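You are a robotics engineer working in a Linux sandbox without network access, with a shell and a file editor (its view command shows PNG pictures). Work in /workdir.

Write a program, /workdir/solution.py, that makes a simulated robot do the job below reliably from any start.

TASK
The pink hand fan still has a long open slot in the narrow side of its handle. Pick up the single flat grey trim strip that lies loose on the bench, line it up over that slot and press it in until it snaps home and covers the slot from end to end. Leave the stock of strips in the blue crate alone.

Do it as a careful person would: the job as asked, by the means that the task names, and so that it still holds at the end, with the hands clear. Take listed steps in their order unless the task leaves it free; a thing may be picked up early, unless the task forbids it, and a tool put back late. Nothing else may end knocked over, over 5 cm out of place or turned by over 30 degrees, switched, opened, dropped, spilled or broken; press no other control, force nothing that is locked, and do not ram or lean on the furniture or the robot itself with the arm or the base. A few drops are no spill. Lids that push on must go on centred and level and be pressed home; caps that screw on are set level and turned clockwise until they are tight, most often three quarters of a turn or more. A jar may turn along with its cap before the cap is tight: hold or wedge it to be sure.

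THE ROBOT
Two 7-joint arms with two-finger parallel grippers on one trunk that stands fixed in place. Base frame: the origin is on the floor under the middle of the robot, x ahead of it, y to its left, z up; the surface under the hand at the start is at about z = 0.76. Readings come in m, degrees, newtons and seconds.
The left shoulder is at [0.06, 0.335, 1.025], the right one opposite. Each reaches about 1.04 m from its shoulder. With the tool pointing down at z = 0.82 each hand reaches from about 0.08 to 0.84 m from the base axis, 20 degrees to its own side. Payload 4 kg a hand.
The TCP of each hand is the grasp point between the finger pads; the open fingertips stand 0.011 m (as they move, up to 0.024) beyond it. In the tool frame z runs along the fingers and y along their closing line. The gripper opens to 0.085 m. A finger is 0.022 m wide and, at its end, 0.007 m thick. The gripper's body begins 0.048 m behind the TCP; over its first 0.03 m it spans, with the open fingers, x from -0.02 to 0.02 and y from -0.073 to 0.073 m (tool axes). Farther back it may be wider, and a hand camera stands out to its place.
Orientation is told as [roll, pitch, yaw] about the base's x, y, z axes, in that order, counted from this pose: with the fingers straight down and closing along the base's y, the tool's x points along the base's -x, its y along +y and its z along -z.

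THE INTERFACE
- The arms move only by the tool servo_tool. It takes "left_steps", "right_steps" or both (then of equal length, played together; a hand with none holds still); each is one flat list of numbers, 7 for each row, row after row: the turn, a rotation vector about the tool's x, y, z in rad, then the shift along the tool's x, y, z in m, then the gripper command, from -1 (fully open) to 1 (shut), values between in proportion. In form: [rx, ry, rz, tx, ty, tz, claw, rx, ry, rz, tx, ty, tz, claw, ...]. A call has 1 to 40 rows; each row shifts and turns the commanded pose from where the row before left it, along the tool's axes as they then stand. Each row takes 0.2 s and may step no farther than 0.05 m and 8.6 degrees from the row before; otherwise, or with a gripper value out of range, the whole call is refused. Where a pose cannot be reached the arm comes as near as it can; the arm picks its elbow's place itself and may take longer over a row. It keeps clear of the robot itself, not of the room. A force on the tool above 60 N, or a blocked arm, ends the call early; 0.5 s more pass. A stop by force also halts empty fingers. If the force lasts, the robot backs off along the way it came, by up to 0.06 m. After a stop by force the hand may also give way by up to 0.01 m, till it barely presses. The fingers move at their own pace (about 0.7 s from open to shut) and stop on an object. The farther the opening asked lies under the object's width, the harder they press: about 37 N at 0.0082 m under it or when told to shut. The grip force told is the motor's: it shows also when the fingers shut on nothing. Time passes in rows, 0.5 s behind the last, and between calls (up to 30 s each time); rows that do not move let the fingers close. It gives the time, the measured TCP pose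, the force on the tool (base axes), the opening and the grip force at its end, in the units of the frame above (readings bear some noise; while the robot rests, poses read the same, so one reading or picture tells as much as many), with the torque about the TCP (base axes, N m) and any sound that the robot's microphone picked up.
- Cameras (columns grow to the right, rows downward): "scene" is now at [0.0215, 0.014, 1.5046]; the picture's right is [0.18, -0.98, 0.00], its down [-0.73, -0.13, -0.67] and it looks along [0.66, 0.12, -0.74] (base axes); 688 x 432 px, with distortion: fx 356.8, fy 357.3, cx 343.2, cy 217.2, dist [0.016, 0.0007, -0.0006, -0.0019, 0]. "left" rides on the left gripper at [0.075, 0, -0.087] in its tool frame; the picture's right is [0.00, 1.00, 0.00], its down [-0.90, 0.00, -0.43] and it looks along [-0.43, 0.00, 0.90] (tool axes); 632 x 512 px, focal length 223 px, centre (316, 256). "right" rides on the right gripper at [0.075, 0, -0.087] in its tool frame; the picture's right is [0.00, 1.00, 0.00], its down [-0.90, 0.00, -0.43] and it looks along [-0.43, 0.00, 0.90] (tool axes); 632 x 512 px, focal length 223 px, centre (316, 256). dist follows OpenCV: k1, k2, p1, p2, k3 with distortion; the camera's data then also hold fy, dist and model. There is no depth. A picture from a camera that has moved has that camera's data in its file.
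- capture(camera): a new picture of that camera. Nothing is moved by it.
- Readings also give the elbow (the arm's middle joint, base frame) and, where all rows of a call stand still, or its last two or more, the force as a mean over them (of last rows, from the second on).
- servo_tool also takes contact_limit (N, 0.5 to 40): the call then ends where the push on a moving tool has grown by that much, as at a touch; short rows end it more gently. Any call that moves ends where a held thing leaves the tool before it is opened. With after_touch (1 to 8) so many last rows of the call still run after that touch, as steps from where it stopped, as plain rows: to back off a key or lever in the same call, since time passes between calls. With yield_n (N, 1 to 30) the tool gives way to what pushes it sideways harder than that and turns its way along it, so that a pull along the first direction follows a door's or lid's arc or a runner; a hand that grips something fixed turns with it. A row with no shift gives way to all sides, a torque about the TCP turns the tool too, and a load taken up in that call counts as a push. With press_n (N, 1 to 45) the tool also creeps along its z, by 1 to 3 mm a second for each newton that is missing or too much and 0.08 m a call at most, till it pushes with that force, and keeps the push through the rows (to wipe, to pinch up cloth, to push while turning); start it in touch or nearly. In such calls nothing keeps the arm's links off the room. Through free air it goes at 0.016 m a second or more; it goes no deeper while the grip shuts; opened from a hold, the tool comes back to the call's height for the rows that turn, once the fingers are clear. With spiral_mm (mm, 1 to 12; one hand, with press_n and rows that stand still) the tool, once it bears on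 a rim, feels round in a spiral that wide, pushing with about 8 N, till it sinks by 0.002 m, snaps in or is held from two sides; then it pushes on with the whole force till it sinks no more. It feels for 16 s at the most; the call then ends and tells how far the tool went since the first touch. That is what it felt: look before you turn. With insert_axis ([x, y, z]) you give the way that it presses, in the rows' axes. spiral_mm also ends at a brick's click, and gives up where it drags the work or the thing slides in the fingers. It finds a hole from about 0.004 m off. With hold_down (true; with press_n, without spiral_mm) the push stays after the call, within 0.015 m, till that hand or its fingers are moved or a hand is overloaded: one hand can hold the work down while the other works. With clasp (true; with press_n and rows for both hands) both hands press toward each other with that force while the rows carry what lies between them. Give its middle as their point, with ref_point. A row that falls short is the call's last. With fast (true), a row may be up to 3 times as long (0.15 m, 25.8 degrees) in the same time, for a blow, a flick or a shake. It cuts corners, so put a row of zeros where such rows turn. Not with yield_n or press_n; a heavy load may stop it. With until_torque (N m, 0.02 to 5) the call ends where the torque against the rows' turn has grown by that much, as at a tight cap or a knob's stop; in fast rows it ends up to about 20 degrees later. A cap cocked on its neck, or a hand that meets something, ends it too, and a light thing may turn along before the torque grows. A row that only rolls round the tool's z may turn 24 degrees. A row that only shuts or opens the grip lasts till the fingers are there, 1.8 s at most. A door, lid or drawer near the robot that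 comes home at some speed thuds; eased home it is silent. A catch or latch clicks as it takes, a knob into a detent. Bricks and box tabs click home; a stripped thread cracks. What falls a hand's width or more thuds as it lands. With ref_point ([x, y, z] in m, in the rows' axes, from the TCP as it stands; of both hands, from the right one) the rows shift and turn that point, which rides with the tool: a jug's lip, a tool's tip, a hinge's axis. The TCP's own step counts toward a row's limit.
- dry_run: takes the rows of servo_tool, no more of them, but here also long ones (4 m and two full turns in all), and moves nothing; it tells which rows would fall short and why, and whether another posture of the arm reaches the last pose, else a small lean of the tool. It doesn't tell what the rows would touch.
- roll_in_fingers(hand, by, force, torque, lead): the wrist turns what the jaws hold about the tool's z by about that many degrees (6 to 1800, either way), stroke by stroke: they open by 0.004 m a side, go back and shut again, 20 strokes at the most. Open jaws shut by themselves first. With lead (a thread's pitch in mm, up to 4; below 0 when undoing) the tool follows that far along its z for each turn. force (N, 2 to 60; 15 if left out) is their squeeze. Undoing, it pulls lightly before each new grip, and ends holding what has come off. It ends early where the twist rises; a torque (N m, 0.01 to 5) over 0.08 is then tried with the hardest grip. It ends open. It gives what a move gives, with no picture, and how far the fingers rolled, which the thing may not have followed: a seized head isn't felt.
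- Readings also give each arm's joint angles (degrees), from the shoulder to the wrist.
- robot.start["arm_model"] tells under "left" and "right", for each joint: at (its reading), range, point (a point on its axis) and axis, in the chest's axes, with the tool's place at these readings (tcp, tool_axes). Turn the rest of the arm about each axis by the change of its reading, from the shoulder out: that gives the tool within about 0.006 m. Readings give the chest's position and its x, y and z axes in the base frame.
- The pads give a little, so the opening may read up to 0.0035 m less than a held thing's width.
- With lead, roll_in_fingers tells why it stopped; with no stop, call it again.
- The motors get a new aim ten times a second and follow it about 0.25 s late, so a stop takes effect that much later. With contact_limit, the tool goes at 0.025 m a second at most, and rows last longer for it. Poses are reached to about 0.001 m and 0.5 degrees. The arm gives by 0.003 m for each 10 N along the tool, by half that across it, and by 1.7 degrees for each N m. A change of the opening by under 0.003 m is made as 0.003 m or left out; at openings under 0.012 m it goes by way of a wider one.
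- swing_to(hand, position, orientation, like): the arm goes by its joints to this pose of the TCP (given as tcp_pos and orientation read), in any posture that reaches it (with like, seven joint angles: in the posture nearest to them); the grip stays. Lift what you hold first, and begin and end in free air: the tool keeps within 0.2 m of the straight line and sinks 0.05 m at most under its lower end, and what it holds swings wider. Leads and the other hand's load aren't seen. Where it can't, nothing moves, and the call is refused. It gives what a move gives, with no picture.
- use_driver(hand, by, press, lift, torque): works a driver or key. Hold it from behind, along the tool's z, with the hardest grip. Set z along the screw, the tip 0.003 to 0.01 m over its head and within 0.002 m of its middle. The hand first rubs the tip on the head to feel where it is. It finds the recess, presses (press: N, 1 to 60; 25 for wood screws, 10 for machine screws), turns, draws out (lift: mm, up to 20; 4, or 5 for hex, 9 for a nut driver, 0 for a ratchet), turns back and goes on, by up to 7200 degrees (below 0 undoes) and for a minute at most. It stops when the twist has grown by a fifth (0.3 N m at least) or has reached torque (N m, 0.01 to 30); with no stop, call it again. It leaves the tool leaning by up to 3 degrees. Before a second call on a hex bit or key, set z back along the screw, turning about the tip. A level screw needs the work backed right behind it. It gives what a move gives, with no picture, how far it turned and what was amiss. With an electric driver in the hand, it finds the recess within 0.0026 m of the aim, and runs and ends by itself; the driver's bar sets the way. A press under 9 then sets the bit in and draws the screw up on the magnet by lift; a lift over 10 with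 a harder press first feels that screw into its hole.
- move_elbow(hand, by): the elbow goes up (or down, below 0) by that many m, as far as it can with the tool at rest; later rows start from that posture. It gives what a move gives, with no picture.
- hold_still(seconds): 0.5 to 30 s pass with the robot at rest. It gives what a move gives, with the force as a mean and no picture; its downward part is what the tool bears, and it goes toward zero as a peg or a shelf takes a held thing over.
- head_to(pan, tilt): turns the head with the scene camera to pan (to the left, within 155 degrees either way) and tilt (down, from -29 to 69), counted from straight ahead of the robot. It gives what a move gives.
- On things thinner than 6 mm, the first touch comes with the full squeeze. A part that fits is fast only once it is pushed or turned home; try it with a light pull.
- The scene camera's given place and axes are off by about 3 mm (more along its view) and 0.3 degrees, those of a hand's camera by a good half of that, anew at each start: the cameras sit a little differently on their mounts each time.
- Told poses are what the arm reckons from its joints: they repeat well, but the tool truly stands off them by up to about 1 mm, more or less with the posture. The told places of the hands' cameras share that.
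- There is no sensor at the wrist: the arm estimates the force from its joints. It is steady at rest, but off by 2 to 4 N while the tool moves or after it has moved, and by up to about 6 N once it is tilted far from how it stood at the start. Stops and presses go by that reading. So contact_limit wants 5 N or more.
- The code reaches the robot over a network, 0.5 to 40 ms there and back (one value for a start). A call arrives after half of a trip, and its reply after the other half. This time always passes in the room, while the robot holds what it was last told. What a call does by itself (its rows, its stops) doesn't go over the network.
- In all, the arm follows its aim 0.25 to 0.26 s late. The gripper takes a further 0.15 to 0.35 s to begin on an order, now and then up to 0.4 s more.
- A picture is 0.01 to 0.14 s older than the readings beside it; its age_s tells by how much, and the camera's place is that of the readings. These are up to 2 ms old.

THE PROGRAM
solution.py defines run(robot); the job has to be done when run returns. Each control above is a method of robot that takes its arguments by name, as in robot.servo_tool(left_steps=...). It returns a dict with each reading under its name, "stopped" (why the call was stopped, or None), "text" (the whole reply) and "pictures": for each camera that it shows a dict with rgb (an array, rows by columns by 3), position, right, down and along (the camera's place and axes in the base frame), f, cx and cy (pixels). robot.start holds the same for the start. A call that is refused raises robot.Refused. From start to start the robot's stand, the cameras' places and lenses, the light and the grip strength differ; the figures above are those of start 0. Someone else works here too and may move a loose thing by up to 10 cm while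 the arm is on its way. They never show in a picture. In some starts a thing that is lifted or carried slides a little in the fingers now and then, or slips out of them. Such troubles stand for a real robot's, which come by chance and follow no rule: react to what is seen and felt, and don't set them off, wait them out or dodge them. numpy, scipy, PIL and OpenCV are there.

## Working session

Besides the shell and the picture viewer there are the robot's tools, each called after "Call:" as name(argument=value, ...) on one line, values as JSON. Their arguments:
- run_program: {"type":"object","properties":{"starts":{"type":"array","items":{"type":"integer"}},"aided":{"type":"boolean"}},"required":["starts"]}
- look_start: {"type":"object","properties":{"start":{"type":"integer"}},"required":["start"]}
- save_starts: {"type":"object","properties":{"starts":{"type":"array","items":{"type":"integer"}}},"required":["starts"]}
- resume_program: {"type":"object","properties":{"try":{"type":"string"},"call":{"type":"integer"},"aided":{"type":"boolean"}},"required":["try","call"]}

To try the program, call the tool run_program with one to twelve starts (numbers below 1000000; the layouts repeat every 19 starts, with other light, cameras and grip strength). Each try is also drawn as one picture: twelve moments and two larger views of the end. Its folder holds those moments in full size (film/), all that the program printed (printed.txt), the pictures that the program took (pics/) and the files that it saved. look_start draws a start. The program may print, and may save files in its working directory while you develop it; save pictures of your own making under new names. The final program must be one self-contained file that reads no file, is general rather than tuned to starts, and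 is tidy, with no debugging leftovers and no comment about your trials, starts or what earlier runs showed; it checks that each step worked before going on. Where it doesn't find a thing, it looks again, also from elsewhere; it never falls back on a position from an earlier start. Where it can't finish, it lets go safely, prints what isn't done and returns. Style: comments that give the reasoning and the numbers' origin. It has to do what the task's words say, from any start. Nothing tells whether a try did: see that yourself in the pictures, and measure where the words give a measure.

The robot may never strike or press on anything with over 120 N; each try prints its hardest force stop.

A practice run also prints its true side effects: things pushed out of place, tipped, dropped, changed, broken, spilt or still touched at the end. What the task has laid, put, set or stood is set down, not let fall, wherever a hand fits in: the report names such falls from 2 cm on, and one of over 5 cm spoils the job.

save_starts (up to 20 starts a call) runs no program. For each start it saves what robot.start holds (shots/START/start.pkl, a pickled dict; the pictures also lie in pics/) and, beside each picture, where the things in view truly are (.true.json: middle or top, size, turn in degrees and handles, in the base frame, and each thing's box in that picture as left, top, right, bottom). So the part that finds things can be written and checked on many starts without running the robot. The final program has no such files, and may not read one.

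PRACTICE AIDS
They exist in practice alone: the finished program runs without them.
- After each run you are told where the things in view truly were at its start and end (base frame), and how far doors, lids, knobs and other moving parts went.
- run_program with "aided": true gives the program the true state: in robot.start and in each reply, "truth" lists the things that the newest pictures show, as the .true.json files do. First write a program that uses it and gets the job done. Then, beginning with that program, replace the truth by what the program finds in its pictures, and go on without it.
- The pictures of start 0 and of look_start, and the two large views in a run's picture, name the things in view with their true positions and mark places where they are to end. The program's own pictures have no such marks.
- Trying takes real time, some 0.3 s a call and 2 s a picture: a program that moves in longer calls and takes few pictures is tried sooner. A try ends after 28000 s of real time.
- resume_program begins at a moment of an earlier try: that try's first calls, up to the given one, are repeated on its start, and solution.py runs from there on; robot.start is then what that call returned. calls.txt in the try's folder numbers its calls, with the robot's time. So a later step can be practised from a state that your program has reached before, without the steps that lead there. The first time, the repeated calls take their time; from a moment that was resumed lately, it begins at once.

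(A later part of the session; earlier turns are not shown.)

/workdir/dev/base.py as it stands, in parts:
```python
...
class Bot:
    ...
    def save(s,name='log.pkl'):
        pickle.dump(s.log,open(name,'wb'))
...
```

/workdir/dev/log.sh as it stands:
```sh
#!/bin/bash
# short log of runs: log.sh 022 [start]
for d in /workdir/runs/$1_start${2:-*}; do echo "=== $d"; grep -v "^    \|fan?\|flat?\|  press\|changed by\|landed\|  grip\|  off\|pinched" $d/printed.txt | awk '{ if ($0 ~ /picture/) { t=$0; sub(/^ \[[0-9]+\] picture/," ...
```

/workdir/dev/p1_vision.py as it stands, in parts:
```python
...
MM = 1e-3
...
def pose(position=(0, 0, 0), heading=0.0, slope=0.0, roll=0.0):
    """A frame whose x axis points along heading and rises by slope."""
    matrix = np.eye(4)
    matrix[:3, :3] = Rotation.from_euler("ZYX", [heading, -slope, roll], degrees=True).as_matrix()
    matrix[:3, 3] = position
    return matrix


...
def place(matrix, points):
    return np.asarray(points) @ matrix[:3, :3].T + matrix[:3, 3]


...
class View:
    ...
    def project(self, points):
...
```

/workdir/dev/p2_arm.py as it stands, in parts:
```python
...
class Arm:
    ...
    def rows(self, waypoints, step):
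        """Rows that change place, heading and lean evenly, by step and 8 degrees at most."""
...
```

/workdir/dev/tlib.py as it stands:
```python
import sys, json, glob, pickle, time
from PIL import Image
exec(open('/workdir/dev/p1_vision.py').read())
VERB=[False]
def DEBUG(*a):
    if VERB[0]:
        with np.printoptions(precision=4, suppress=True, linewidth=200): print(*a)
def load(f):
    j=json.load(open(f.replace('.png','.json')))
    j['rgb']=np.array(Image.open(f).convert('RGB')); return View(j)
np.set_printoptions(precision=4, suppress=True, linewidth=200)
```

Call:
run_program(starts=[0,1,2,4,5,6], aided=true)

```text
start 0: the program ran to its end; ended at 122 s after 71 calls; force stops 0; side effects: none; picture: runs/022_start0/film.png
truly, at the start (base frame, m): screwless hand fan middle [0.813, -0.079, 0.783], turned -18.0 degrees; trim strip middle [0.72, 0.05, 0.761], turned -90.0 degrees; charging cable middle [0.814, -0.17, 0.763]; red work block middle [0.85, -0.3, 0.775], turned -88.0 degrees
truly, at the end (base frame, m): screwless hand fan middle [0.81, -0.113, 0.783], turned 6.0 degrees; trim strip middle [0.565, -0.049, 0.761], turned 57.0 degrees; fan button middle [0.824, -0.099, 0.784], slid to -0.0 (shut 0.0, open 0.001); charging cable middle [0.814, -0.17, 0.763]; fan head middle [0.898, -0.105, 0.788], turned to 1.2 degrees (shut 0.0, open 80.0); charging plug middle [0.91, -0.172, 0.765], turned -91.0 degrees; red work block middle [0.85, -0.3, 0.775], turned -88.0 degrees; phone middle [0.993, -0.174, 0.765], turned -91.0 degrees; small screwdriver middle [0.891, -0.375, 0.764], turned -78.0 degrees
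truly, parts that move: fan head turns from 0 (shut) to 80 (open) degrees: 0 at the start, 0 to 1.2 on the way, 1.2 at the end; fan button slides from 0 (shut) to 1 (open) mm: -0 at the start, -0 to -0 on the way, -0 at the end; driver bit turns from 0 (shut) to 360 (open) degrees: -0 at the start, -0 to -0 on the way, -0 at the end
  3.1928 -0.0492]
hold left [ 0. 38. -0.]
 [41] picture | TRUE d fan [0.81, -0.113, 0.783] 6.0 3 [0.76, 0.806] | TRUE strip [0.806, -0.046, 0.761] -10.0 180 [0.76, 0.762]
  fan? 0.64 [ 0.7948 -0.1122  0.8024] 5.0
    fit 120 red 0.46 [ 5.37  3.85 13.82  0.86  0.    0.   -0.28]
  fan? 0.53 [ 0.8928 -0.2022  0.8024] 89.99999999999999
    fit 120 red 0.43 [ 3.87  0.53  0.1   3.5  -0.05  0.01 -0.23]
  flat? 0.89 [ 0.8062 -0.0454  0.762 ] 168.0
    fit 132 grey 1.0 [-0.46 -0.12 -3.49  1.76  0.01  0.01  0.15]
    cutout [  1. 138.]
 [44] picture | TRUE d fan [0.81, -0.113, 0.783] 6.0 3 [0.76, 0.806] | TRUE strip [0.806, -0.046, 0.761] -10.0 180 [0.76, 0.762]
  fan? 0.69 [ 0.7948 -0.1102  0.8024] 5.0
    fit 120 red 0.91 [-4.51 -4.22 -7.8   2.08 -0.   -0.02  0.34]
  flat? 0.77 [ 0.8077 -0.0459  0.762 ] 172.0
    fit 132 grey 1.0 [ 0.98 -0.42 -3.87 -2.15 -0.06 -0.    0.21]
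    cutout [ -0. 148.]
    ring -0.0
hold left [-0. 50.  0.]
 [47] picture | TRUE d fan [0.81, -0.113, 0.783] 6.0 3 [0.76, 0.806] | TRUE strip [0.806, -0.046, 0.761] -10.0 180 [0.76, 0.762]
  fan? 0.71 [ 0.7948 -0.1102  0.8024] 5.0
    fit 120 red 0.88 [ 1.55 -1.64 -4.17  0.83 -0.01  0.   -0.02]
  flat? 0.89 [ 0.8077 -0.0458  0.762 ] 168.0
    fit 132 grey 1.0 [ 0.54 -0.33 -3.12  1.66 -0.05 -0.02  0.2 ]
    cutout [  2. 141.]
 [50] picture | TRUE d fan [0.81, -0.113, 0.783] 6.0 3 [0.76, 0.806] | TRUE strip [0.806, -0.046, 0.761] -10.0 180 [0.76, 0.762]
  fan? 0.71 [ 0.7968 -0.1082  0.8024] 0.0
    fit 120 red 0.98 [ 0.12 -3.43 -4.34  2.05 -0.06 -0.01 -0.02]
  flat? 0.84 [ 0.8053 -0.0444  0.762 ] 168.0
    fit 132 grey 1.0 [-2.    0.56 -3.59  1.87 -0.09  0.02  0.23]
    cutout [  8. 165.]
    ring 0.003
  stopped: stopped in row 12 (left hand): the force on the tool changed by as much as was asked; the commanded  [ 0.7739 -0.0399  0.7604]
  stopped: stopped in row 6 (left hand): the force on the tool changed by as much as was asked; the commanded p [ 0.7738 -0.0398  0.7604]
  pinched 0.0144 21.6 bench 0.7604062006236805
lay down True [ 0.59   -0.01    0.7704]
Looking again: the left arm fell short
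Looking again: the left arm fell short
Looking again: the left arm fell short
Looking again: the left arm fell short
Looking again: the left arm fell short
Looking again: the left arm fell short
Looking again: the left arm fell short
Looking again: the left arm fell short
Looking again: the left arm fell short
Not done: the strip is not pressed into the slot, because it did not snap in within 12 rounds

start 1: the program ran to its end; ended at 170 s after 102 calls; force stops 0; side effects: none; picture: runs/022_start1/film.png
truly, at the start (base frame, m): screwless hand fan middle [0.713, -0.079, 0.783], turned -18.0 degrees; charging cable middle [0.714, -0.17, 0.763]; trim strip middle [0.62, 0.05, 0.761], turned -90.0 degrees; red work block middle [0.75, -0.3, 0.775], turned -88.0 degrees; small screwdriver middle [0.791, -0.375, 0.764], turned -78.0 degrees; fan head middle [0.797, -0.106, 0.788], turned to 0.0 degrees (shut 0.0, open 80.0); driver bit middle [0.653, -0.511, 0.777], turned to -0.0 degrees (shut 0.0, open 360.0); charging plug middle [0.81, -0.171, 0.765], turned -91.0 degrees
truly, at the end (base frame, m): screwless hand fan middle [0.709, -0.114, 0.783], turned 6.0 degrees; driver bit middle [0.653, -0.511, 0.777], turned to -0.0 degrees (shut 0.0, open 360.0); small screw middle [0.658, -0.357, 0.761], turned 30.0 degrees
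truly, parts that move: fan head turns from 0 (shut) to 80 (open) degrees: 0 at the start, 0 to 5 on the way, 5 at the end; driver bit turns from 0 (shut) to 360 (open) degrees: -0 at the start, -0 to -0 on the way, -0 at the end; fan button slides from 0 (shut) to 1 (open) mm: -0 at the start, -0 to -0 on the way, -0 at the end
30.196  -0.0223]
  off [ 0.3  -0.81  5.54] -0.83
  landed [-0.44  0.19 -0.37] 0.07
 [83] picture | TRUE d fan [0.709, -0.114, 0.783] 6.0 3 [0.76, 0.806] | TRUE strip [0.697, -0.115, 0.806] 7.0 2 [0.804, 0.809]
    fit 62 grey 0.97 [ 0.04 -0.04 -0.95 -0.06  0.    0.   -0.07]
    fit 80 tint 0.78 [ 0.04  0.14 -0.44  0.46 -0.01  0.01 -0.07]
  grip [-0.447   0.9503 -1.8469] [-0.6213 30.2042 -0.0281]
  off [-0.5   0.36 -0.37] 0.6
  landed [ 0.4   0.34 -0.17] 0.1
 [85] picture | TRUE d fan [0.709, -0.114, 0.783] 6.0 3 [0.76, 0.806] | TRUE strip [0.698, -0.115, 0.806] 6.0 2 [0.804, 0.809]
    fit 62 grey 0.97 [-0.05  0.17 -0.04 -0.02  0.01 -0.   -0.07]
    fit 80 tint 0.75 [-0.39  0.   -0.29 -0.25 -0.01  0.    0.47]
  grip [-0.0582  0.9479 -1.5539] [-0.375  30.212  -0.0281]
  off [ 0.06  0.17 -0.19] -0.13
 [89] picture | TRUE d fan [0.709, -0.114, 0.783] 6.0 3 [0.76, 0.806] | TRUE strip [0.697, -0.115, 0.802] 6.0 3 [0.799, 0.806]
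    fit 152 grey 0.99 [ 0.07  0.03  0.14 -0.06  0.03 -0.01 -0.19]
  on fan? 0.86 [ 0.7003 -0.1156  0.8038] 6.000000000000001
    fit 132 red 1.0 [-1.26  0.1  -0.48  0.36 -0.01 -0.03  0.79]
    fit 132 tint 0.64 [-1.65  0.12 -1.5  -0.08 -0.02 -0.03  0.19]
    cutout [163.  -0.]
  covers (array([-0.15, -0.01,  1.52]), array([ 0.  , -0.01, -0.03]))
  stopped: stopped in row 20 (left hand): the force on the tool changed by as much as was asked; the commanded  [ 0.6991 -0.1148  0.804 ]
  stopped: stopped in row 6 (left hand): the force on the tool changed by as much as was asked; the commanded p [ 0.6991 -0.1148  0.804 ]
  press [-1.4  0.7  1.3] [ 0.6991 -0.1148  0.804 ] 43.7
  press [-1.1  1.1  4.9] [ 0.6992 -0.1148  0.8038] 43.5
  press [-2.8  2.3  9.3] [ 0.6993 -0.1149  0.8036] 43.3
  press [-2.3  1.6 11.3] [ 0.6994 -0.115   0.8035] 43.1
  press [-4.3  3.  15.6] [ 0.6994 -0.1151  0.8034] 43.1
  press [-4.2  3.3 19.5] [ 0.6996 -0.1152  0.8032] 42.9
  HEARD snap 159.3
  press [-2.9  3.3 22.3] [ 0.6993 -0.1152  0.8023] 42.0
 [101] picture | TRUE d fan [0.709, -0.114, 0.783] 6.0 3 [0.76, 0.806] | TRUE strip [0.697, -0.116, 0.801] 6.0 3 [0.798, 0.805]
    fit 152 grey 0.95 [ 0.13 -0.52  0.69  0.25  0.04 -0.01 -0.15]
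  on fan? 0.87 [ 0.7003 -0.1162  0.8044] 6.000000000000001
    fit 132 red 0.95 [-1.31  0.14 -0.38  0.74  0.08  0.    0.59]
    fit 132 tint 0.89 [-1.3   0.15 -1.78  0.42  0.12 -0.04 -0.14]
    cutout [157.  -1.]
  covers (array([-0.2 ,  0.04,  1.62]), array([0.09, 0.08, 0.  ]))
Done: the strip has snapped home and covers the slot.

start 2: the program ran to its end; ended at 119 s after 71 calls; force stops 0; side effects: none; picture: runs/022_start2/film.png
truly, at the start (base frame, m): screwless hand fan middle [0.763, -0.079, 0.783], turned -18.0 degrees; charging cable middle [0.764, -0.17, 0.763]; trim strip middle [0.67, 0.05, 0.761], turned -90.0 degrees; red work block middle [0.8, -0.3, 0.775], turned -88.0 degrees; fan head middle [0.847, -0.106, 0.788], turned to 0.0 degrees (shut 0.0, open 80.0); charging plug middle [0.86, -0.171, 0.765], turned -91.0 degrees; driver bit middle [0.703, -0.511, 0.777], turned to -0.0 degrees (shut 0.0, open 360.0)
truly, at the end (base frame, m): screwless hand fan middle [0.762, -0.111, 0.783], turned 6.0 degrees; trim strip middle [0.523, -0.069, 0.761], turned 54.0 degrees; fan button middle [0.776, -0.098, 0.784], slid to -0.0 (shut 0.0, open 0.001); charging cable middle [0.764, -0.17, 0.763]; fan head middle [0.85, -0.103, 0.788], turned to 1.1 degrees (shut 0.0, open 80.0); charging plug middle [0.86, -0.171, 0.765], turned -91.0 degrees; red work block middle [0.8, -0.3, 0.775], turned -88.0 degrees; phone middle [0.943, -0.174, 0.765], turned -91.0 degrees; small screwdriver middle [0.841, -0.375, 0.764], turned -78.0 degrees; driver bit middle [0.703, -0.511, 0.777], turned to -0.0 degrees (shut 0.0, open 360.0)
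truly, parts that move: fan head turns from 0 (shut) to 80 (open) degrees: 0 at the start, 0 to 1.1 on the way, 1.1 at the end; driver bit turns from 0 (shut) to 360 (open) degrees: -0 at the start, -0 to -0 on the way, -0 at the end; fan button slides from 0 (shut) to 1 (open) mm: -0 at the start, -0 to -0 on the way, -0 at the end
06] | TRUE strip [0.775, -0.049, 0.761] -19.0 180 [0.76, 0.762]
  fan? 0.65 [ 0.7503 -0.1112  0.8024] 5.0
    fit 120 red 0.45 [-4.83  0.59  2.    2.1  -0.    0.    0.09]
  fan? 0.53 [ 0.9483 -0.1132  0.8024] 175.0
    fit 120 red 0.44 [12.58 -1.97 11.83 -1.48 -0.1   0.    0.15]
  flat? 0.87 [ 0.777 -0.048  0.762] 160.0
    fit 132 grey 1.0 [ 0.25 -0.4  -1.22  1.41 -0.02 -0.01  0.44]
    cutout [ -2. 140.]
 [44] picture | TRUE d fan [0.762, -0.111, 0.783] 6.0 3 [0.76, 0.806] | TRUE strip [0.775, -0.049, 0.761] -19.0 180 [0.76, 0.762]
  fan? 0.71 [ 0.7503 -0.1112  0.8024] 5.0
    fit 120 red 0.34 [ 1.07  3.93 11.72  2.35  0.02  0.01 -0.97]
  fan? 0.55 [ 0.8503 -0.2012  0.8024] 89.99999999999999
    fit 120 red 0.4 [ 0.51 -1.26 -3.05  3.74 -0.01  0.01 -0.29]
  flat? 0.81 [ 0.7779 -0.0481  0.762 ] 160.0
    fit 132 grey 1.0 [ 1.32  0.11 -0.61  1.41 -0.18  0.    0.35]
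    cutout [ -3. 142.]
    ring 0.02
hold left [ 0. 50. -0.]
 [47] picture | TRUE d fan [0.762, -0.111, 0.783] 6.0 3 [0.76, 0.806] | TRUE strip [0.775, -0.049, 0.761] -19.0 180 [0.76, 0.762]
  fan? 0.7 [ 0.7503 -0.1112  0.8024] 5.0
    fit 120 red 0.77 [-0.33  0.78  0.11  1.08  0.    0.01 -0.17]
  flat? 0.9 [ 0.7761 -0.0467  0.762 ] 160.0
    fit 132 grey 1.0 [-0.85  0.43  0.15  1.46  0.03 -0.01  0.29]
    cutout [ -2. 129.]
 [50] picture | TRUE d fan [0.762, -0.111, 0.783] 6.0 3 [0.76, 0.806] | TRUE strip [0.775, -0.049, 0.761] -19.0 180 [0.76, 0.762]
  fan? 0.69 [ 0.7523 -0.1092  0.8024] 0.0
    fit 120 red 0.97 [-0.54 -0.75 -0.83  2.31 -0.05 -0.   -0.13]
  flat? 0.88 [ 0.7777 -0.0479  0.762 ] 160.0
    fit 132 grey 1.0 [ 1.44  0.11  0.36  1.5  -0.03 -0.    0.3 ]
    cutout [  0. 138.]
    ring -0.003
  stopped: stopped in row 18 (left hand): the force on the tool changed by as much as was asked; the commanded  [ 0.7438 -0.0363  0.76  ]
  stopped: stopped in row 5 (left hand): the force on the tool changed by as much as was asked; the commanded p [ 0.7438 -0.0363  0.7599]
  pinched 0.0144 21.1 bench 0.7599467024791844
lay down True [ 0.55   -0.03    0.7699]
Looking again: the left arm fell short
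Looking again: the left arm fell short
Looking again: the left arm fell short
Looking again: the left arm fell short
Looking again: the left arm fell short
Looking again: the left arm fell short
Looking again: the left arm fell short
Looking again: the left arm fell short
Looking again: the left arm fell short
Not done: the strip is not pressed into the slot, because it did not snap in within 12 rounds

start 4: the program ran to its end; ended at 195 s after 122 calls; force stops 0; side effects: none; picture: runs/022_start4/film.png
truly, at the start (base frame, m): screwless hand fan middle [0.713, -0.079, 0.783], turned -18.0 degrees; trim strip middle [0.62, 0.05, 0.761], turned -90.0 degrees; charging cable middle [0.714, -0.17, 0.763]
truly, at the end (base frame, m): screwless hand fan middle [0.713, -0.079, 0.783], turned -18.0 degrees; driver bit middle [0.653, -0.511, 0.777], turned to -0.0 degrees (shut 0.0, open 360.0)
truly, parts that move: driver bit turns from 0 (shut) to 360 (open) degrees: -0 at the start, -0 to -0 on the way, -0 at the end; fan head turns from 0 (shut) to 80 (open) degrees: 0 at the start, 0 to 0 on the way, 0 at the end; fan button slides from 0 (shut) to 1 (open) mm: -0 at the start, -0 to -0 on the way, -0 at the end
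.12 -0.02 -0.    0.21]
 [101] picture | TRUE d fan [0.713, -0.079, 0.783] -18.0 3 [0.76, 0.806] | TRUE strip [0.702, -0.074, 0.812] -18.0 2 [0.809, 0.815]
    fit 62 grey 0.92 [ 0.78 -0.78  1.51  0.05  0.    0.   -0.03]
    fit 80 tint 0.99 [-0.07 -0.29 -0.8   0.11  0.02  0.    0.39]
  grip [ 0.465   0.2759 -1.7806] [ 2.2379 30.8225  0.0549]
  off [-0.76  0.48  5.61] -0.15
  landed [0.07 0.12 0.81] 0.35
  landed [-0.3  -0.4   1.01] 0.35
  landed [-0.52  0.09  0.  ] -0.05
 [105] picture | TRUE d fan [0.713, -0.079, 0.783] -18.0 3 [0.76, 0.806] | TRUE strip [0.702, -0.075, 0.806] -18.0 2 [0.804, 0.809]
    fit 62 grey 0.98 [ 0.26 -0.06  0.18  0.06  0.   -0.   -0.14]
    fit 80 tint 0.94 [ 0.19 -0.17 -0.05 -0.05  0.01 -0.    0.65]
  grip [ 0.2781  0.4418 -1.7338] [ 2.2898 30.817   0.0577]
  off [-0.59 -0.02  0.01] -0.17
 [109] picture | TRUE d fan [0.713, -0.079, 0.783] -18.0 3 [0.76, 0.806] | TRUE strip [0.702, -0.076, 0.802] -17.0 3 [0.799, 0.806]
    fit 152 grey 0.97 [-0.05  0.18  0.07 -0.04  0.05 -0.   -0.22]
  on fan? 0.81 [ 0.7041 -0.075   0.8046] 162.0
    fit 132 red 1.0 [ 0.15  0.02 -0.6   0.36  0.02 -0.    0.74]
    fit 132 tint 1.0 [ 0.31  0.06 -1.1   0.42  0.    0.    0.81]
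    cutout [  0. 133.]
  covers (array([-0.04, -0.02,  1.4 ]), array([ 0.1 , -0.02,  0.  ]))
  stopped: stopped in row 18 (left hand): the force on the tool changed by as much as was asked; the commanded  [ 0.7041 -0.0752  0.8038]
  stopped: stopped in row 6 (left hand): the force on the tool changed by as much as was asked; the commanded p [ 0.7041 -0.0753  0.8037]
  press [0.4 0.6 2.6] [ 0.7041 -0.0753  0.8037] 43.8
  press [-1.1  1.7  6.8] [ 0.7044 -0.0754  0.8036] 43.6
  press [-2.8  2.5 11. ] [ 0.7046 -0.0754  0.8034] 43.5
  press [-2.4  1.6 14.7] [ 0.7047 -0.0753  0.8032] 43.3
  press [-3.9  2.4 18.1] [ 0.7048 -0.0754  0.8031] 43.2
  press [-5.2  3.9 23.3] [ 0.705  -0.0755  0.8029] 43.0
  HEARD snap 185.9
  press [-5.2  3.5 25.5] [ 0.7044 -0.0753  0.8017] 41.7
 [121] picture | TRUE d fan [0.713, -0.079, 0.783] -18.0 3 [0.76, 0.806] | TRUE strip [0.703, -0.076, 0.801] -17.0 3 [0.798, 0.805]
    fit 152 grey 0.99 [ 0.3  -0.06  0.05  0.04  0.04 -0.   -0.21]
  on fan? 0.79 [ 0.7043 -0.0753  0.8046] 162.0
    fit 132 red 0.98 [ 0.29  0.01 -1.    0.4  -0.05 -0.    0.67]
    fit 132 tint 0.77 [ 0.72  0.01 -2.88  0.78 -0.21  0.01  0.46]
    cutout [ -2. 124.]
  covers (array([-0.17, -0.01,  1.  ]), array([0.06, 0.05, 0.  ]))
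Done: the strip has snapped home and covers the slot.

start 5: the program ran to its end; ended at 124 s after 79 calls; force stops 0; side effects: none; picture: runs/022_start5/film.png
truly, at the start (base frame, m): screwless hand fan middle [0.763, -0.079, 0.783], turned -18.0 degrees; trim strip middle [0.67, 0.05, 0.761], turned -90.0 degrees; charging cable middle [0.764, -0.17, 0.763]; red work block middle [0.8, -0.3, 0.775], turned -88.0 degrees; driver bit middle [0.703, -0.511, 0.777], turned to -0.0 degrees (shut 0.0, open 360.0); small screwdriver middle [0.841, -0.375, 0.764], turned -78.0 degrees
truly, at the end (base frame, m): screwless hand fan middle [0.759, -0.116, 0.783], turned 7.0 degrees; driver bit middle [0.703, -0.511, 0.777], turned to -0.0 degrees (shut 0.0, open 360.0); small screw middle [0.708, -0.357, 0.761], turned 30.0 degrees
truly, parts that move: driver bit turns from 0 (shut) to 360 (open) degrees: -0 at the start, -0 to -0 on the way, -0 at the end; fan head turns from 0 (shut) to 80 (open) degrees: 0 at the start, 0 to 2.2 on the way, 2.2 at the end; fan button slides from 0 (shut) to 1 (open) mm: -0 at the start, -0 to -0 on the way, -0 at the end
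1 0.08 0.66] 0.03
  landed [0.38 0.02 0.35] 0.43
  landed [ 0.22 -0.18  0.17] -0.27
 [60] picture | TRUE d fan [0.759, -0.115, 0.783] 6.0 3 [0.76, 0.806] | TRUE strip [0.748, -0.116, 0.807] 6.0 1 [0.806, 0.809]
    fit 62 grey 1.0 [ 0.44 -1.41  0.51  0.1   0.01  0.01  0.02]
    fit 80 tint 0.99 [-0.2   0.36 -0.29  0.03 -0.01 -0.    0.13]
  grip [ 1.8085 -0.3712 -0.5265] [-0.2955 28.4331 -0.0196]
  off [-0.4   1.59  0.16] -0.34
  landed [-0.13  0.35 -0.44] 0.16
 [62] picture | TRUE d fan [0.759, -0.115, 0.783] 6.0 3 [0.76, 0.806] | TRUE strip [0.748, -0.117, 0.807] 6.0 1 [0.805, 0.808]
    fit 62 grey 0.98 [-0.22  0.46  0.07  0.23  0.    0.    0.1 ]
    fit 80 tint 0.9 [ 0.05 -0.03 -0.13 -0.09  0.01 -0.    0.57]
  grip [ 1.7595 -0.3356 -0.392 ] [-0.2085 28.4278 -0.016 ]
  off [ 0.14 -0.16 -0.44] -0.17
 [66] picture | TRUE d fan [0.759, -0.115, 0.783] 6.0 3 [0.76, 0.806] | TRUE strip [0.748, -0.116, 0.802] 6.0 3 [0.799, 0.806]
    fit 152 grey 0.99 [ 0.11  0.47 -0.04 -0.12  0.06  0.   -0.  ]
  on fan? 0.83 [ 0.75   -0.1161  0.8012] 6.000000000000001
    fit 132 red 0.95 [-0.99  0.09  0.13  0.42  0.02  0.01  0.5 ]
    fit 132 tint 0.67 [-1.02  0.52 -1.87  0.5   0.15  0.03  0.22]
    cutout [118.  -0.]
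  covers (array([ 0.12, -0.01,  2.13]), array([0.  , 0.02, 0.01]))
  stopped: stopped in row 18 (left hand): the force on the tool changed by as much as was asked; the commanded  [ 0.7512 -0.1173  0.8035]
  stopped: stopped in row 7 (left hand): the force on the tool changed by as much as was asked; the commanded p [ 0.7511 -0.1176  0.8034]
  press [-0.3 -1.7  2.6] [ 0.7511 -0.1176  0.8034] 43.6
  press [-1.4 -0.5  6. ] [ 0.7515 -0.1175  0.8032] 43.5
  press [-1.5  0.1  9.6] [ 0.7515 -0.1177  0.803 ] 43.3
  press [-3.4  1.3 13.6] [ 0.7516 -0.1181  0.8028] 43.1
  press [-3.   1.3 17.1] [ 0.7516 -0.1181  0.8026] 42.9
  press [-4.4  2.1 19.9] [ 0.7517 -0.1184  0.8025] 42.8
  HEARD snap 113.8
  press [-3.9  2.6 22. ] [ 0.7513 -0.118   0.8019] 42.1
 [78] picture | TRUE d fan [0.759, -0.116, 0.783] 7.0 3 [0.76, 0.806] | TRUE strip [0.748, -0.117, 0.801] 6.0 3 [0.798, 0.805]
    fit 152 grey 0.97 [ 0.22 -0.24 -0.09  0.14  0.04 -0.   -0.02]
  on fan? 0.83 [ 0.7502 -0.1168  0.8012] 6.000000000000001
    fit 132 red 0.97 [-1.04  0.09 -0.18  0.72 -0.02  0.01  0.55]
    fit 132 tint 0.77 [-1.6   0.37 -2.08 -0.03  0.22  0.01  0.13]
    cutout [92.  1.]
  covers (array([ 0.07, -0.01,  1.82]), array([ 0.05, -0.02,  0.01]))
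Done: the strip has snapped home and covers the slot.

start 6: the program ran to its end; ended at 87 s after 55 calls; force stops 0; side effects: none; picture: runs/022_start6/film.png
truly, at the start (base frame, m): screwless hand fan middle [0.813, -0.079, 0.783], turned -18.0 degrees; trim strip middle [0.72, 0.05, 0.761], turned -90.0 degrees; charging cable middle [0.814, -0.17, 0.763]
truly, at the end (base frame, m): screwless hand fan middle [0.813, -0.079, 0.783], turned -18.0 degrees; trim strip middle [0.566, -0.049, 0.761], turned 57.0 degrees; fan button middle [0.832, -0.072, 0.784], slid to -0.0 (shut 0.0, open 0.001); charging cable middle [0.814, -0.17, 0.763]; fan head middle [0.897, -0.106, 0.788], turned to 0.0 degrees (shut 0.0, open 80.0); charging plug middle [0.91, -0.172, 0.765], turned -91.0 degrees; red work block middle [0.85, -0.3, 0.775], turned -88.0 degrees; phone middle [0.993, -0.174, 0.765], turned -91.0 degrees
truly, parts that move: fan head turns from 0 (shut) to 80 (open) degrees: 0 at the start, 0 to 0 on the way, 0 at the end; fan button slides from 0 (shut) to 1 (open) mm: -0 at the start, -0 to -0 on the way, -0 at the end
he tool changed by as much as was asked; the commanded p [0.7196 0.0497 0.7605]
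  pinched 0.0144 17.2 bench 0.7605236895121298
DROP [ 5.4 14.2 16.1  7.2  0. ]
Looking again: dropped on purpose
 [26] picture | TRUE d fan [0.813, -0.079, 0.783] -18.0 3 [0.76, 0.806] | TRUE strip [0.8, -0.032, 0.761] -45.0 180 [0.76, 0.762]
  fan? 0.84 [ 0.7997 -0.0738  0.8024] -19.999999999999993
    fit 120 red 0.99 [-0.03 -0.14 -3.62 -0.41  0.   -0.    0.01]
 [28] picture | TRUE d fan [0.813, -0.079, 0.783] -18.0 3 [0.76, 0.806] | TRUE strip [0.8, -0.032, 0.761] -45.0 180 [0.76, 0.762]
  flat? 0.84 [ 0.8001 -0.0319  0.762 ] 136.0
    fit 132 grey 1.0 [-1.25 -0.06 -2.59 -0.58  0.01 -0.01  0.22]
    cutout [-1. 81.]
found flat [ 0.801  -0.0327  0.7594] [-44.578   -0.0133   0.0075] slot [ 0.8039 -0.076   0.7988] [-17.9084   3.2007   0.019 ]
hold left None
hold left [-0. 50.  0.]
 [30] picture | TRUE d fan [0.813, -0.079, 0.783] -18.0 3 [0.76, 0.806] | TRUE strip [0.8, -0.032, 0.761] -45.0 180 [0.76, 0.762]
  fan? 0.79 [ 0.8039 -0.074   0.8024] -19.999999999999993
    fit 120 red 0.98 [ 0.45 -0.82 -2.63  0.86 -0.   -0.   -0.05]
  flat? 0.87 [ 0.8005 -0.0317  0.762 ] 136.0
    fit 132 grey 1.0 [-1.11  0.21 -1.33 -0.36  0.08  0.03  0.21]
    cutout [ 1. 90.]
 [33] picture | TRUE d fan [0.813, -0.079, 0.783] -18.0 3 [0.76, 0.806] | TRUE strip [0.8, -0.032, 0.761] -45.0 180 [0.76, 0.762]
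  fan? 0.74 [ 0.8039 -0.074   0.8024] -19.999999999999993
    fit 120 red 1.0 [ 1.41 -1.74 -2.83  2.09 -0.02  0.01 -0.04]
  flat? 0.84 [ 0.8007 -0.0331  0.762 ] 136.0
    fit 132 grey 1.0 [-0.1  -0.29 -1.83 -0.52  0.02  0.01  0.24]
    cutout [ 2. 83.]
    ring 0.007
  stopped: stopped in row 14 (left hand): the force on the tool changed by as much as was asked; the commanded  [ 0.7766 -0.0092  0.7606]
  stopped: stopped in row 6 (left hand): the force on the tool changed by as much as was asked; the commanded p [ 0.7766 -0.0091  0.7605]
  pinched 0.0144 17.8 bench 0.760526897475624
lay down True [ 0.59   -0.01    0.7705]
Looking again: the left arm fell short
Looking again: the left arm fell short
Looking again: the left arm fell short
Looking again: the left arm fell short
Looking again: the left arm fell short
Looking again: the left arm fell short
Looking again: the left arm fell short
Looking again: the left arm fell short
Looking again: the left arm fell short
Looking again: the left arm fell short
Not done: the strip is not pressed into the slot, because it did not snap in within 12 rounds
```

```bash
cd /workdir; dev/log.sh 022 1; dev/log.sh 022 4;  dev/log.sh 022 5; tail -22 runs/022_start6/calls.txt | tr '\n' ';'
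```

```text
=== /workdir/runs/022_start1
 [6] picture | TRUE d fan [0.713, -0.079, 0.783] -18.0 3 [0.76, 0.806] | TRUE strip [0.62, 0.05, 0.761] -90.0 0 [0.76, 0.762]
found flat [0.6219 0.0488 0.7617] [-89.7492   0.0262   0.0114] slot [ 0.7037 -0.0761  0.8025] [-17.864    3.2089  -0.0484]
hold left [ 0. 32. -0.]
DROP [13.  13.3  7.9 -1.5  0. ]
Looking again: dropped on purpose
 [26] picture | TRUE d fan [0.713, -0.079, 0.783] -18.0 3 [0.76, 0.806] | TRUE strip [0.722, -0.052, 0.761] -21.0 180 [0.76, 0.762]
found flat [ 0.7242 -0.0532  0.7631] [-20.7532  -0.0016  -0.0033] slot [ 0.7037 -0.0764  0.8024] [-17.8966   3.2083   0.0177]
hold left None
hold left None
swing 24.0
 [37] picture | TRUE d fan [0.709, -0.114, 0.783] 6.0 3 [0.76, 0.806] | TRUE strip [0.722, -0.052, 0.761] -21.0 180 [0.76, 0.762]
found flat [ 0.724  -0.0527  0.7627] [-20.7436   0.0078  -0.0019] slot [ 0.6993 -0.1158  0.8026] [ 6.3237  3.1932 -0.0777]
hold left [-0. 32.  0.]
hold left [-0. 50.  0.]
lay down True [ 0.51   -0.05    0.7705]
 [63] picture | TRUE d fan [0.709, -0.114, 0.783] 6.0 3 [0.76, 0.806] | TRUE strip [0.482, -0.09, 0.761] 51.0 0 [0.76, 0.762]
found flat [ 0.483  -0.0917  0.7626] [51.7188  0.017  -0.0091] slot [ 0.6988 -0.1163  0.8029] [ 6.2972  3.2045 -0.0055]
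hold left [-0. 32.  0.]
 [79] picture | TRUE d fan [0.709, -0.114, 0.783] 6.0 3 [0.76, 0.806] | TRUE strip [0.588, -0.129, 0.827] 6.0 3 [0.823, 0.831]
 [81] picture | TRUE d fan [0.709, -0.114, 0.783] 6.0 3 [0.76, 0.806] | TRUE strip [0.698, -0.116, 0.812] 6.0 2 [0.81, 0.814]
 [83] picture | TRUE d fan [0.709, -0.114, 0.783] 6.0 3 [0.76, 0.806] | TRUE strip [0.697, -0.115, 0.806] 7.0 2 [0.804, 0.809]
 [85] picture | TRUE d fan [0.709, -0.114, 0.783] 6.0 3 [0.76, 0.806] | TRUE strip [0.698, -0.115, 0.806] 6.0 2 [0.804, 0.809]
 [89] picture | TRUE d fan [0.709, -0.114, 0.783] 6.0 3 [0.76, 0.806] | TRUE strip [0.697, -0.115, 0.802] 6.0 3 [0.799, 0.806]
  covers (array([-0.15, -0.01,  1.52]), array([ 0.  , -0.01, -0.03]))
  HEARD snap 159.3
 [101] picture | TRUE d fan [0.709, -0.114, 0.783] 6.0 3 [0.76, 0.806] | TRUE strip [0.697, -0.116, 0.801] 6.0 3 [0.798, 0.805]
  covers (array([-0.2 ,  0.04,  1.62]), array([0.09, 0.08, 0.  ]))
Done: the strip has snapped home and covers the slot.
=== /workdir/runs/022_start4
 [6] picture | TRUE d fan [0.713, -0.079, 0.783] -18.0 3 [0.76, 0.806] | TRUE strip [0.62, 0.05, 0.761] -90.0 0 [0.76, 0.762]
found flat [0.6212 0.0503 0.7618] [-89.9344  -0.0331   0.0142] slot [ 0.7056 -0.0733  0.804 ] [-17.961    3.21     0.0251]
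hold left [-0. 32. -0.]
DROP [ 5.8 15.9 21.8 -2.3  0. ]
  stopped: stopped in row 11 (left hand): the held thing left the tool; the commanded pose is now the measured  [ 0.715  -0.0601  0.8252]
Looking again: stopped in row 11 (left hand): the held thing left the tool; the commanded pose is now the measured one
 [24] picture | TRUE d fan [0.713, -0.079, 0.783] -18.0 3 [0.76, 0.806] | TRUE strip [0.736, -0.041, 0.761] -48.0 180 [0.76, 0.762]
found flat [ 0.7373 -0.0406  0.763 ] [-47.9223  -0.0184   0.0139] slot [ 0.7035 -0.0745  0.8023] [-17.9206   3.208    0.0235]
hold left None
hold left [ 0. 50. -0.]
lay down True [ 0.49   -0.01    0.7702]
 [44] picture | TRUE d fan [0.713, -0.079, 0.783] -18.0 3 [0.76, 0.806] | TRUE strip [0.464, -0.044, 0.761] 51.0 0 [0.76, 0.762]
found flat [ 0.4661 -0.0435  0.7614] [51.6775  0.0078 -0.013 ] slot [ 0.7035 -0.0737  0.8022] [-17.9508   3.2092   0.0224]
hold left [-0. 32. -0.]
 [60] picture | TRUE d fan [0.713, -0.079, 0.783] -18.0 3 [0.76, 0.806] | TRUE strip [0.598, -0.04, 0.826] -18.0 3 [0.822, 0.829]
 [62] picture | TRUE d fan [0.713, -0.079, 0.783] -18.0 3 [0.76, 0.806] | TRUE strip [0.703, -0.074, 0.811] -18.0 3 [0.807, 0.814]
 [66] picture | TRUE d fan [0.713, -0.079, 0.783] -18.0 3 [0.76, 0.806] | TRUE strip [0.702, -0.074, 0.805] -18.0 3 [0.802, 0.808]
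 [70] picture | TRUE d fan [0.713, -0.078, 0.783] -18.0 3 [0.76, 0.806] | TRUE strip [0.702, -0.075, 0.804] -22.0 3 [0.8, 0.807]
  covers (array([-0.28, -0.06,  1.08]), array([-1.66,  0.07, -0.  ]))
Looking again: the strip did not snap in
 [86] picture | TRUE d fan [0.713, -0.079, 0.783] -18.0 3 [0.76, 0.806] | TRUE strip [0.703, -0.076, 0.804] -22.0 3 [0.8, 0.807]
found on the fan [ 0.7037 -0.075   0.8029] [-19.2863   3.2193  -0.0539] slot [ 0.7034 -0.0741  0.8008] [-17.794    3.2095  -0.124 ]
hold left [ 0. 32. -0.]
 [99] picture | TRUE d fan [0.713, -0.079, 0.783] -18.0 3 [0.76, 0.806] | TRUE strip [0.597, -0.041, 0.825] -20.0 4 [0.821, 0.829]
 [101] picture | TRUE d fan [0.713, -0.079, 0.783] -18.0 3 [0.76, 0.806] | TRUE strip [0.702, -0.074, 0.812] -18.0 2 [0.809, 0.815]
 [105] picture | TRUE d fan [0.713, -0.079, 0.783] -18.0 3 [0.76, 0.806] | TRUE strip [0.702, -0.075, 0.806] -18.0 2 [0.804, 0.809]
 [109] picture | TRUE d fan [0.713, -0.079, 0.783] -18.0 3 [0.76, 0.806] | TRUE strip [0.702, -0.076, 0.802] -17.0 3 [0.799, 0.806]
  covers (array([-0.04, -0.02,  1.4 ]), array([ 0.1 , -0.02,  0.  ]))
  HEARD snap 185.9
 [121] picture | TRUE d fan [0.713, -0.079, 0.783] -18.0 3 [0.76, 0.806] | TRUE strip [0.703, -0.076, 0.801] -17.0 3 [0.798, 0.805]
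  covers (array([-0.17, -0.01,  1.  ]), array([0.06, 0.05, 0.  ]))
Done: the strip has snapped home and covers the slot.
=== /workdir/runs/022_start5
 [6] picture | TRUE d fan [0.763, -0.079, 0.783] -18.0 3 [0.76, 0.806] | TRUE strip [0.67, 0.05, 0.761] -90.0 0 [0.76, 0.762]
found flat [0.6709 0.0504 0.758 ] [-89.8153  -0.0125   0.0147] slot [ 0.7557 -0.073   0.8014] [-17.7724   3.2081   0.0129]
hold left [ 0. 32. -0.]
DROP [11.3 19.4 15.  -1.5  0. ]
Looking again: dropped on purpose
 [26] picture | TRUE d fan [0.763, -0.079, 0.783] -18.0 3 [0.76, 0.806] | TRUE strip [0.772, -0.057, 0.761] -19.0 0 [0.76, 0.762]
found flat [ 0.7739 -0.0561  0.7598] [-18.8273  -0.0048  -0.0155] slot [ 0.7542 -0.0752  0.7992] [-17.8241   3.2068   0.0168]
hold left None
hold left None
swing 24.0
 [37] picture | TRUE d fan [0.759, -0.115, 0.783] 6.0 3 [0.76, 0.806] | TRUE strip [0.772, -0.057, 0.761] -19.0 0 [0.76, 0.762]
found flat [ 0.774  -0.0568  0.7594] [-18.9594   0.0457  -0.0027] slot [ 0.7497 -0.1157  0.7998] [ 6.3586  3.2038 -0.0778]
hold left [ 0. 32. -0.]
 [53] picture | TRUE d fan [0.759, -0.115, 0.783] 6.0 3 [0.76, 0.806] | TRUE strip [0.638, -0.128, 0.827] 6.0 3 [0.824, 0.83]
 [55] picture | TRUE d fan [0.759, -0.115, 0.783] 6.0 3 [0.76, 0.806] | TRUE strip [0.749, -0.116, 0.813] 6.0 1 [0.811, 0.815]
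 [60] picture | TRUE d fan [0.759, -0.115, 0.783] 6.0 3 [0.76, 0.806] | TRUE strip [0.748, -0.116, 0.807] 6.0 1 [0.806, 0.809]
 [62] picture | TRUE d fan [0.759, -0.115, 0.783] 6.0 3 [0.76, 0.806] | TRUE strip [0.748, -0.117, 0.807] 6.0 1 [0.805, 0.808]
 [66] picture | TRUE d fan [0.759, -0.115, 0.783] 6.0 3 [0.76, 0.806] | TRUE strip [0.748, -0.116, 0.802] 6.0 3 [0.799, 0.806]
  covers (array([ 0.12, -0.01,  2.13]), array([0.  , 0.02, 0.01]))
  HEARD snap 113.8
 [78] picture | TRUE d fan [0.759, -0.116, 0.783] 7.0 3 [0.76, 0.806] | TRUE strip [0.748, -0.117, 0.801] 6.0 3 [0.798, 0.805]
  covers (array([ 0.07, -0.01,  1.82]), array([ 0.05, -0.02,  0.01]))
Done: the strip has snapped home and covers the slot.
34 55.4 s servo_tool;35 58.7 s servo_tool;36 60.4 s servo_tool;37 61.1 s servo_tool;38 62.4 s servo_tool;39 63.5 s servo_tool;40 64.7 s servo_tool;41 70.6 s servo_tool;42 71.3 s servo_tool;43 72.7 s servo_tool;44 73.6 s servo_tool;45 74.9 s servo_tool;46 75.7 s servo_tool;47 76.9 s servo_tool;48 77.7 s servo_tool;49 78.4 s servo_tool;50 79.2 s servo_tool;51 79.9 s servo_tool;52 80.7 s servo_tool;53 81.4 s servo_tool;54 82.3 s servo_tool;55 87.4 s servo_tool;
```

View /workdir/runs/022_start6/film.png

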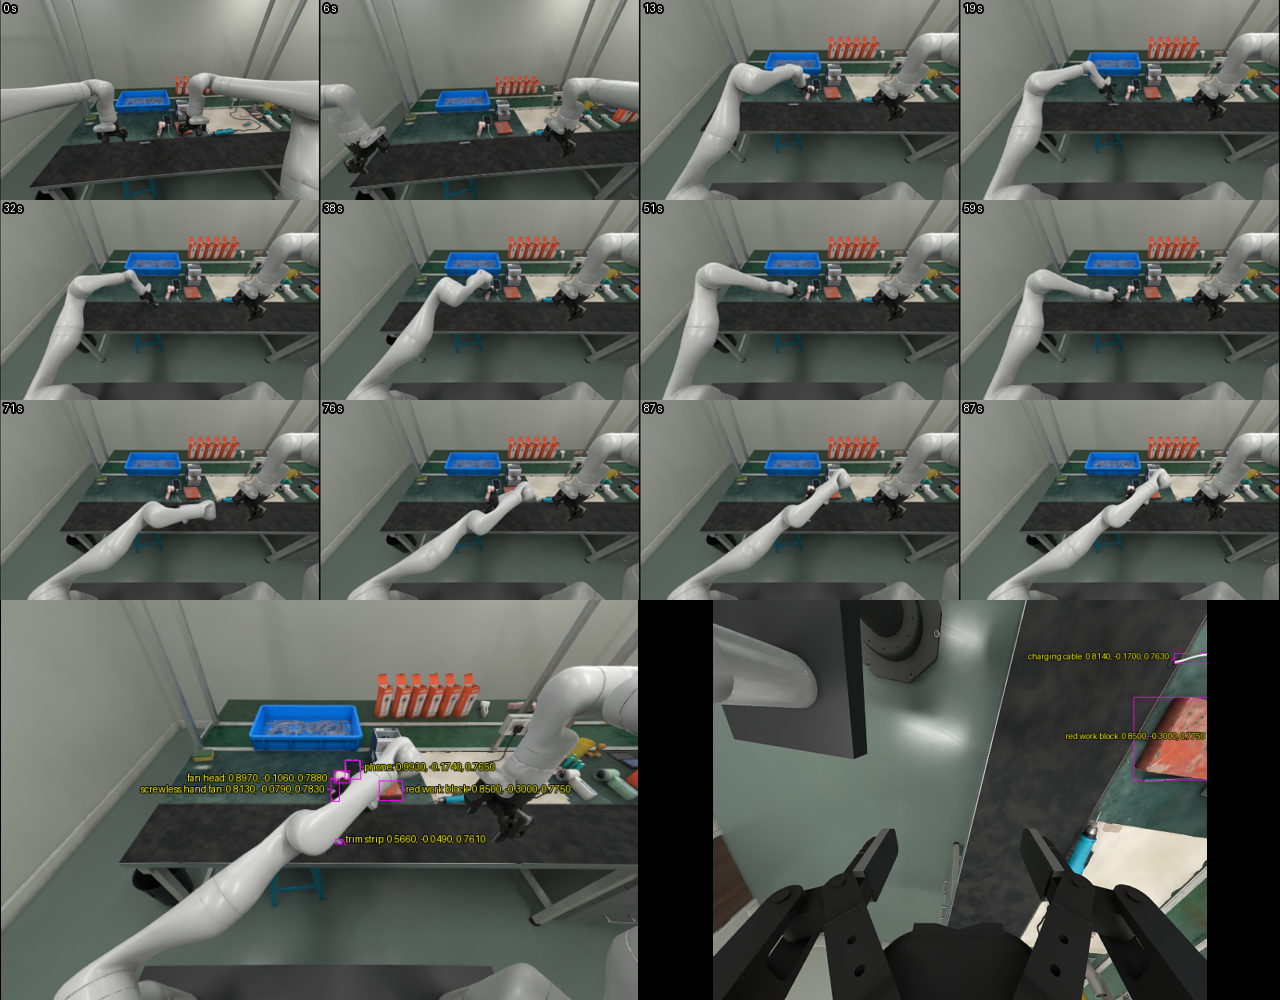

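```bash
cd /workdir; grep -A32 "\[60\] picture" runs/022_start4/printed.txt | cut -c1-170; ls runs/022_start4/pics/*png | xargs -n1 basename | tr '\n' ' '; cat > dev/rect2.py <<'EOF'
exec(open('dev/tlib.py').read())
# rect2.py x y z heading files...
x,y,z,h=map(float,sys.argv[1:5]); rows=[]
for f in sys.argv[5:]:
    v=load(f); fr=pose((x,y,z),h,3.2)
    xs=np.arange(-60,80,0.12)*MM; ys=np.arange(20,-20,-0.12)*MM
    P=np.stack(np.broadcast_arrays(xs[None,:],ys[:,None],0),-1)
    px=v.project(place(fr,P)).astype(np.float32)
    rows.append(cv2.remap(v.picture['rgb'],px[...,0],px[...,1],cv2.INTER_CUBIC))
Image.fromarray(np.vstack(rows)).save('pics/rect2.png')
EOF
```

```text
 [60] picture | TRUE d fan [0.713, -0.079, 0.783] -18.0 3 [0.76, 0.806] | TRUE strip [0.598, -0.04, 0.826] -18.0 3 [0.822, 0.829]
    fit 80 grey 1.0 [-0.4  -0.12  0.43 -0.09  0.23 -0.01  0.09]
  grip [ 0.3944  0.1259 -2.4362] [ 0.0884 31.766   0.011 ]
  fan? 0.82 [ 0.7055 -0.0737  0.8024] -19.999999999999993
    fit 120 red 1.0 [-0.17 -0.   -1.5  -0.23  0.    0.01  0.17]
 [62] picture | TRUE d fan [0.713, -0.079, 0.783] -18.0 3 [0.76, 0.806] | TRUE strip [0.703, -0.074, 0.811] -18.0 3 [0.807, 0.814]
    fit 62 grey 1.0 [ 0.4  -1.01  0.26  0.11  0.   -0.   -0.09]
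    fit 80 tint 0.7 [ 0.37 -0.26 -1.51 -0.03  0.02  0.    0.49]
  grip [ 0.0279  0.3842 -0.9279] [ 0.1233 31.7464  0.0066]
  off [0.72 0.87 5.32] 0.13
  landed [-0.43  0.13  0.7 ] -0.17
  landed [-0.92 -0.09  0.11] -0.27
  landed [ 0.03  0.29 -0.19] 0.13
 [66] picture | TRUE d fan [0.713, -0.079, 0.783] -18.0 3 [0.76, 0.806] | TRUE strip [0.702, -0.074, 0.805] -18.0 3 [0.802, 0.808]
    fit 62 grey 0.98 [-0.12  0.68 -0.9  -0.02  0.    0.   -0.09]
    fit 80 tint 0.99 [-0.38  0.53 -0.89  0.08  0.   -0.    0.41]
  grip [ 0.407  -0.1426 -0.039 ] [ 0.0479 31.7434  0.007 ]
  off [-0.28  0.14 -0.21] 0.23
 [70] picture | TRUE d fan [0.713, -0.078, 0.783] -18.0 3 [0.76, 0.806] | TRUE strip [0.702, -0.075, 0.804] -22.0 3 [0.8, 0.807]
    fit 152 grey 0.97 [ 0.22 -0.26  1.41 -0.04  0.03 -0.   -0.29]
  on fan? 0.82 [ 0.7037 -0.0744  0.805 ] 159.0
    fit 132 red 0.86 [ 0.39  0.08 -0.92  1.45 -0.07  0.    1.41]
    fit 132 tint 0.75 [ 0.39  0.09 -0.71 -0.73 -0.02  0.02  0.38]
    cutout [ -4. 121.]
  covers (array([-0.28, -0.06,  1.08]), array([-1.66,  0.07, -0.  ]))
  stopped: stopped in row 17 (left hand): the force on the tool changed by as much as was asked; the commanded  [ 0.7038 -0.0747  0.805 ]
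  stopped: stopped in row 6 (left hand): the force on the tool changed by as much as was asked; the commanded p [ 0.7036 -0.0746  0.805 ]
  press [-0.5  0.2  2.3] [ 0.7036 -0.0746  0.805 ] 45.1
  press [-1.9  1.   6.7] [ 0.7037 -0.0747  0.8048] 44.9
  press [-3.9  2.3 11.1] [ 0.7038 -0.0747  0.8047] 44.7
  press [-3.9  2.7 14.5] [ 0.7038 -0.0747  0.8045] 44.6
  press [-3.8  3.4 17.6] [ 0.7038 -0.0749  0.8045] 44.6
  press [-5.5  3.8 21.7] [ 0.7039 -0.0749  0.8044] 44.5
000_left.png 000_right.png 000_scene.png 005_scene.png 008_left.png 010_left.png 013_left.png 017_left.png 031_left.png 033_left.png 035_left.png 039_left.png 056_left.png 058_left.png 061_left.png 064_left.png 076_left.png 078_left.png 083_left.png 087_left.png 107_left.png 109_left.png 111_left.png 115_left.png 122_left.png 124_left.png 128_left.png 133_left.png 147_left.png 
```

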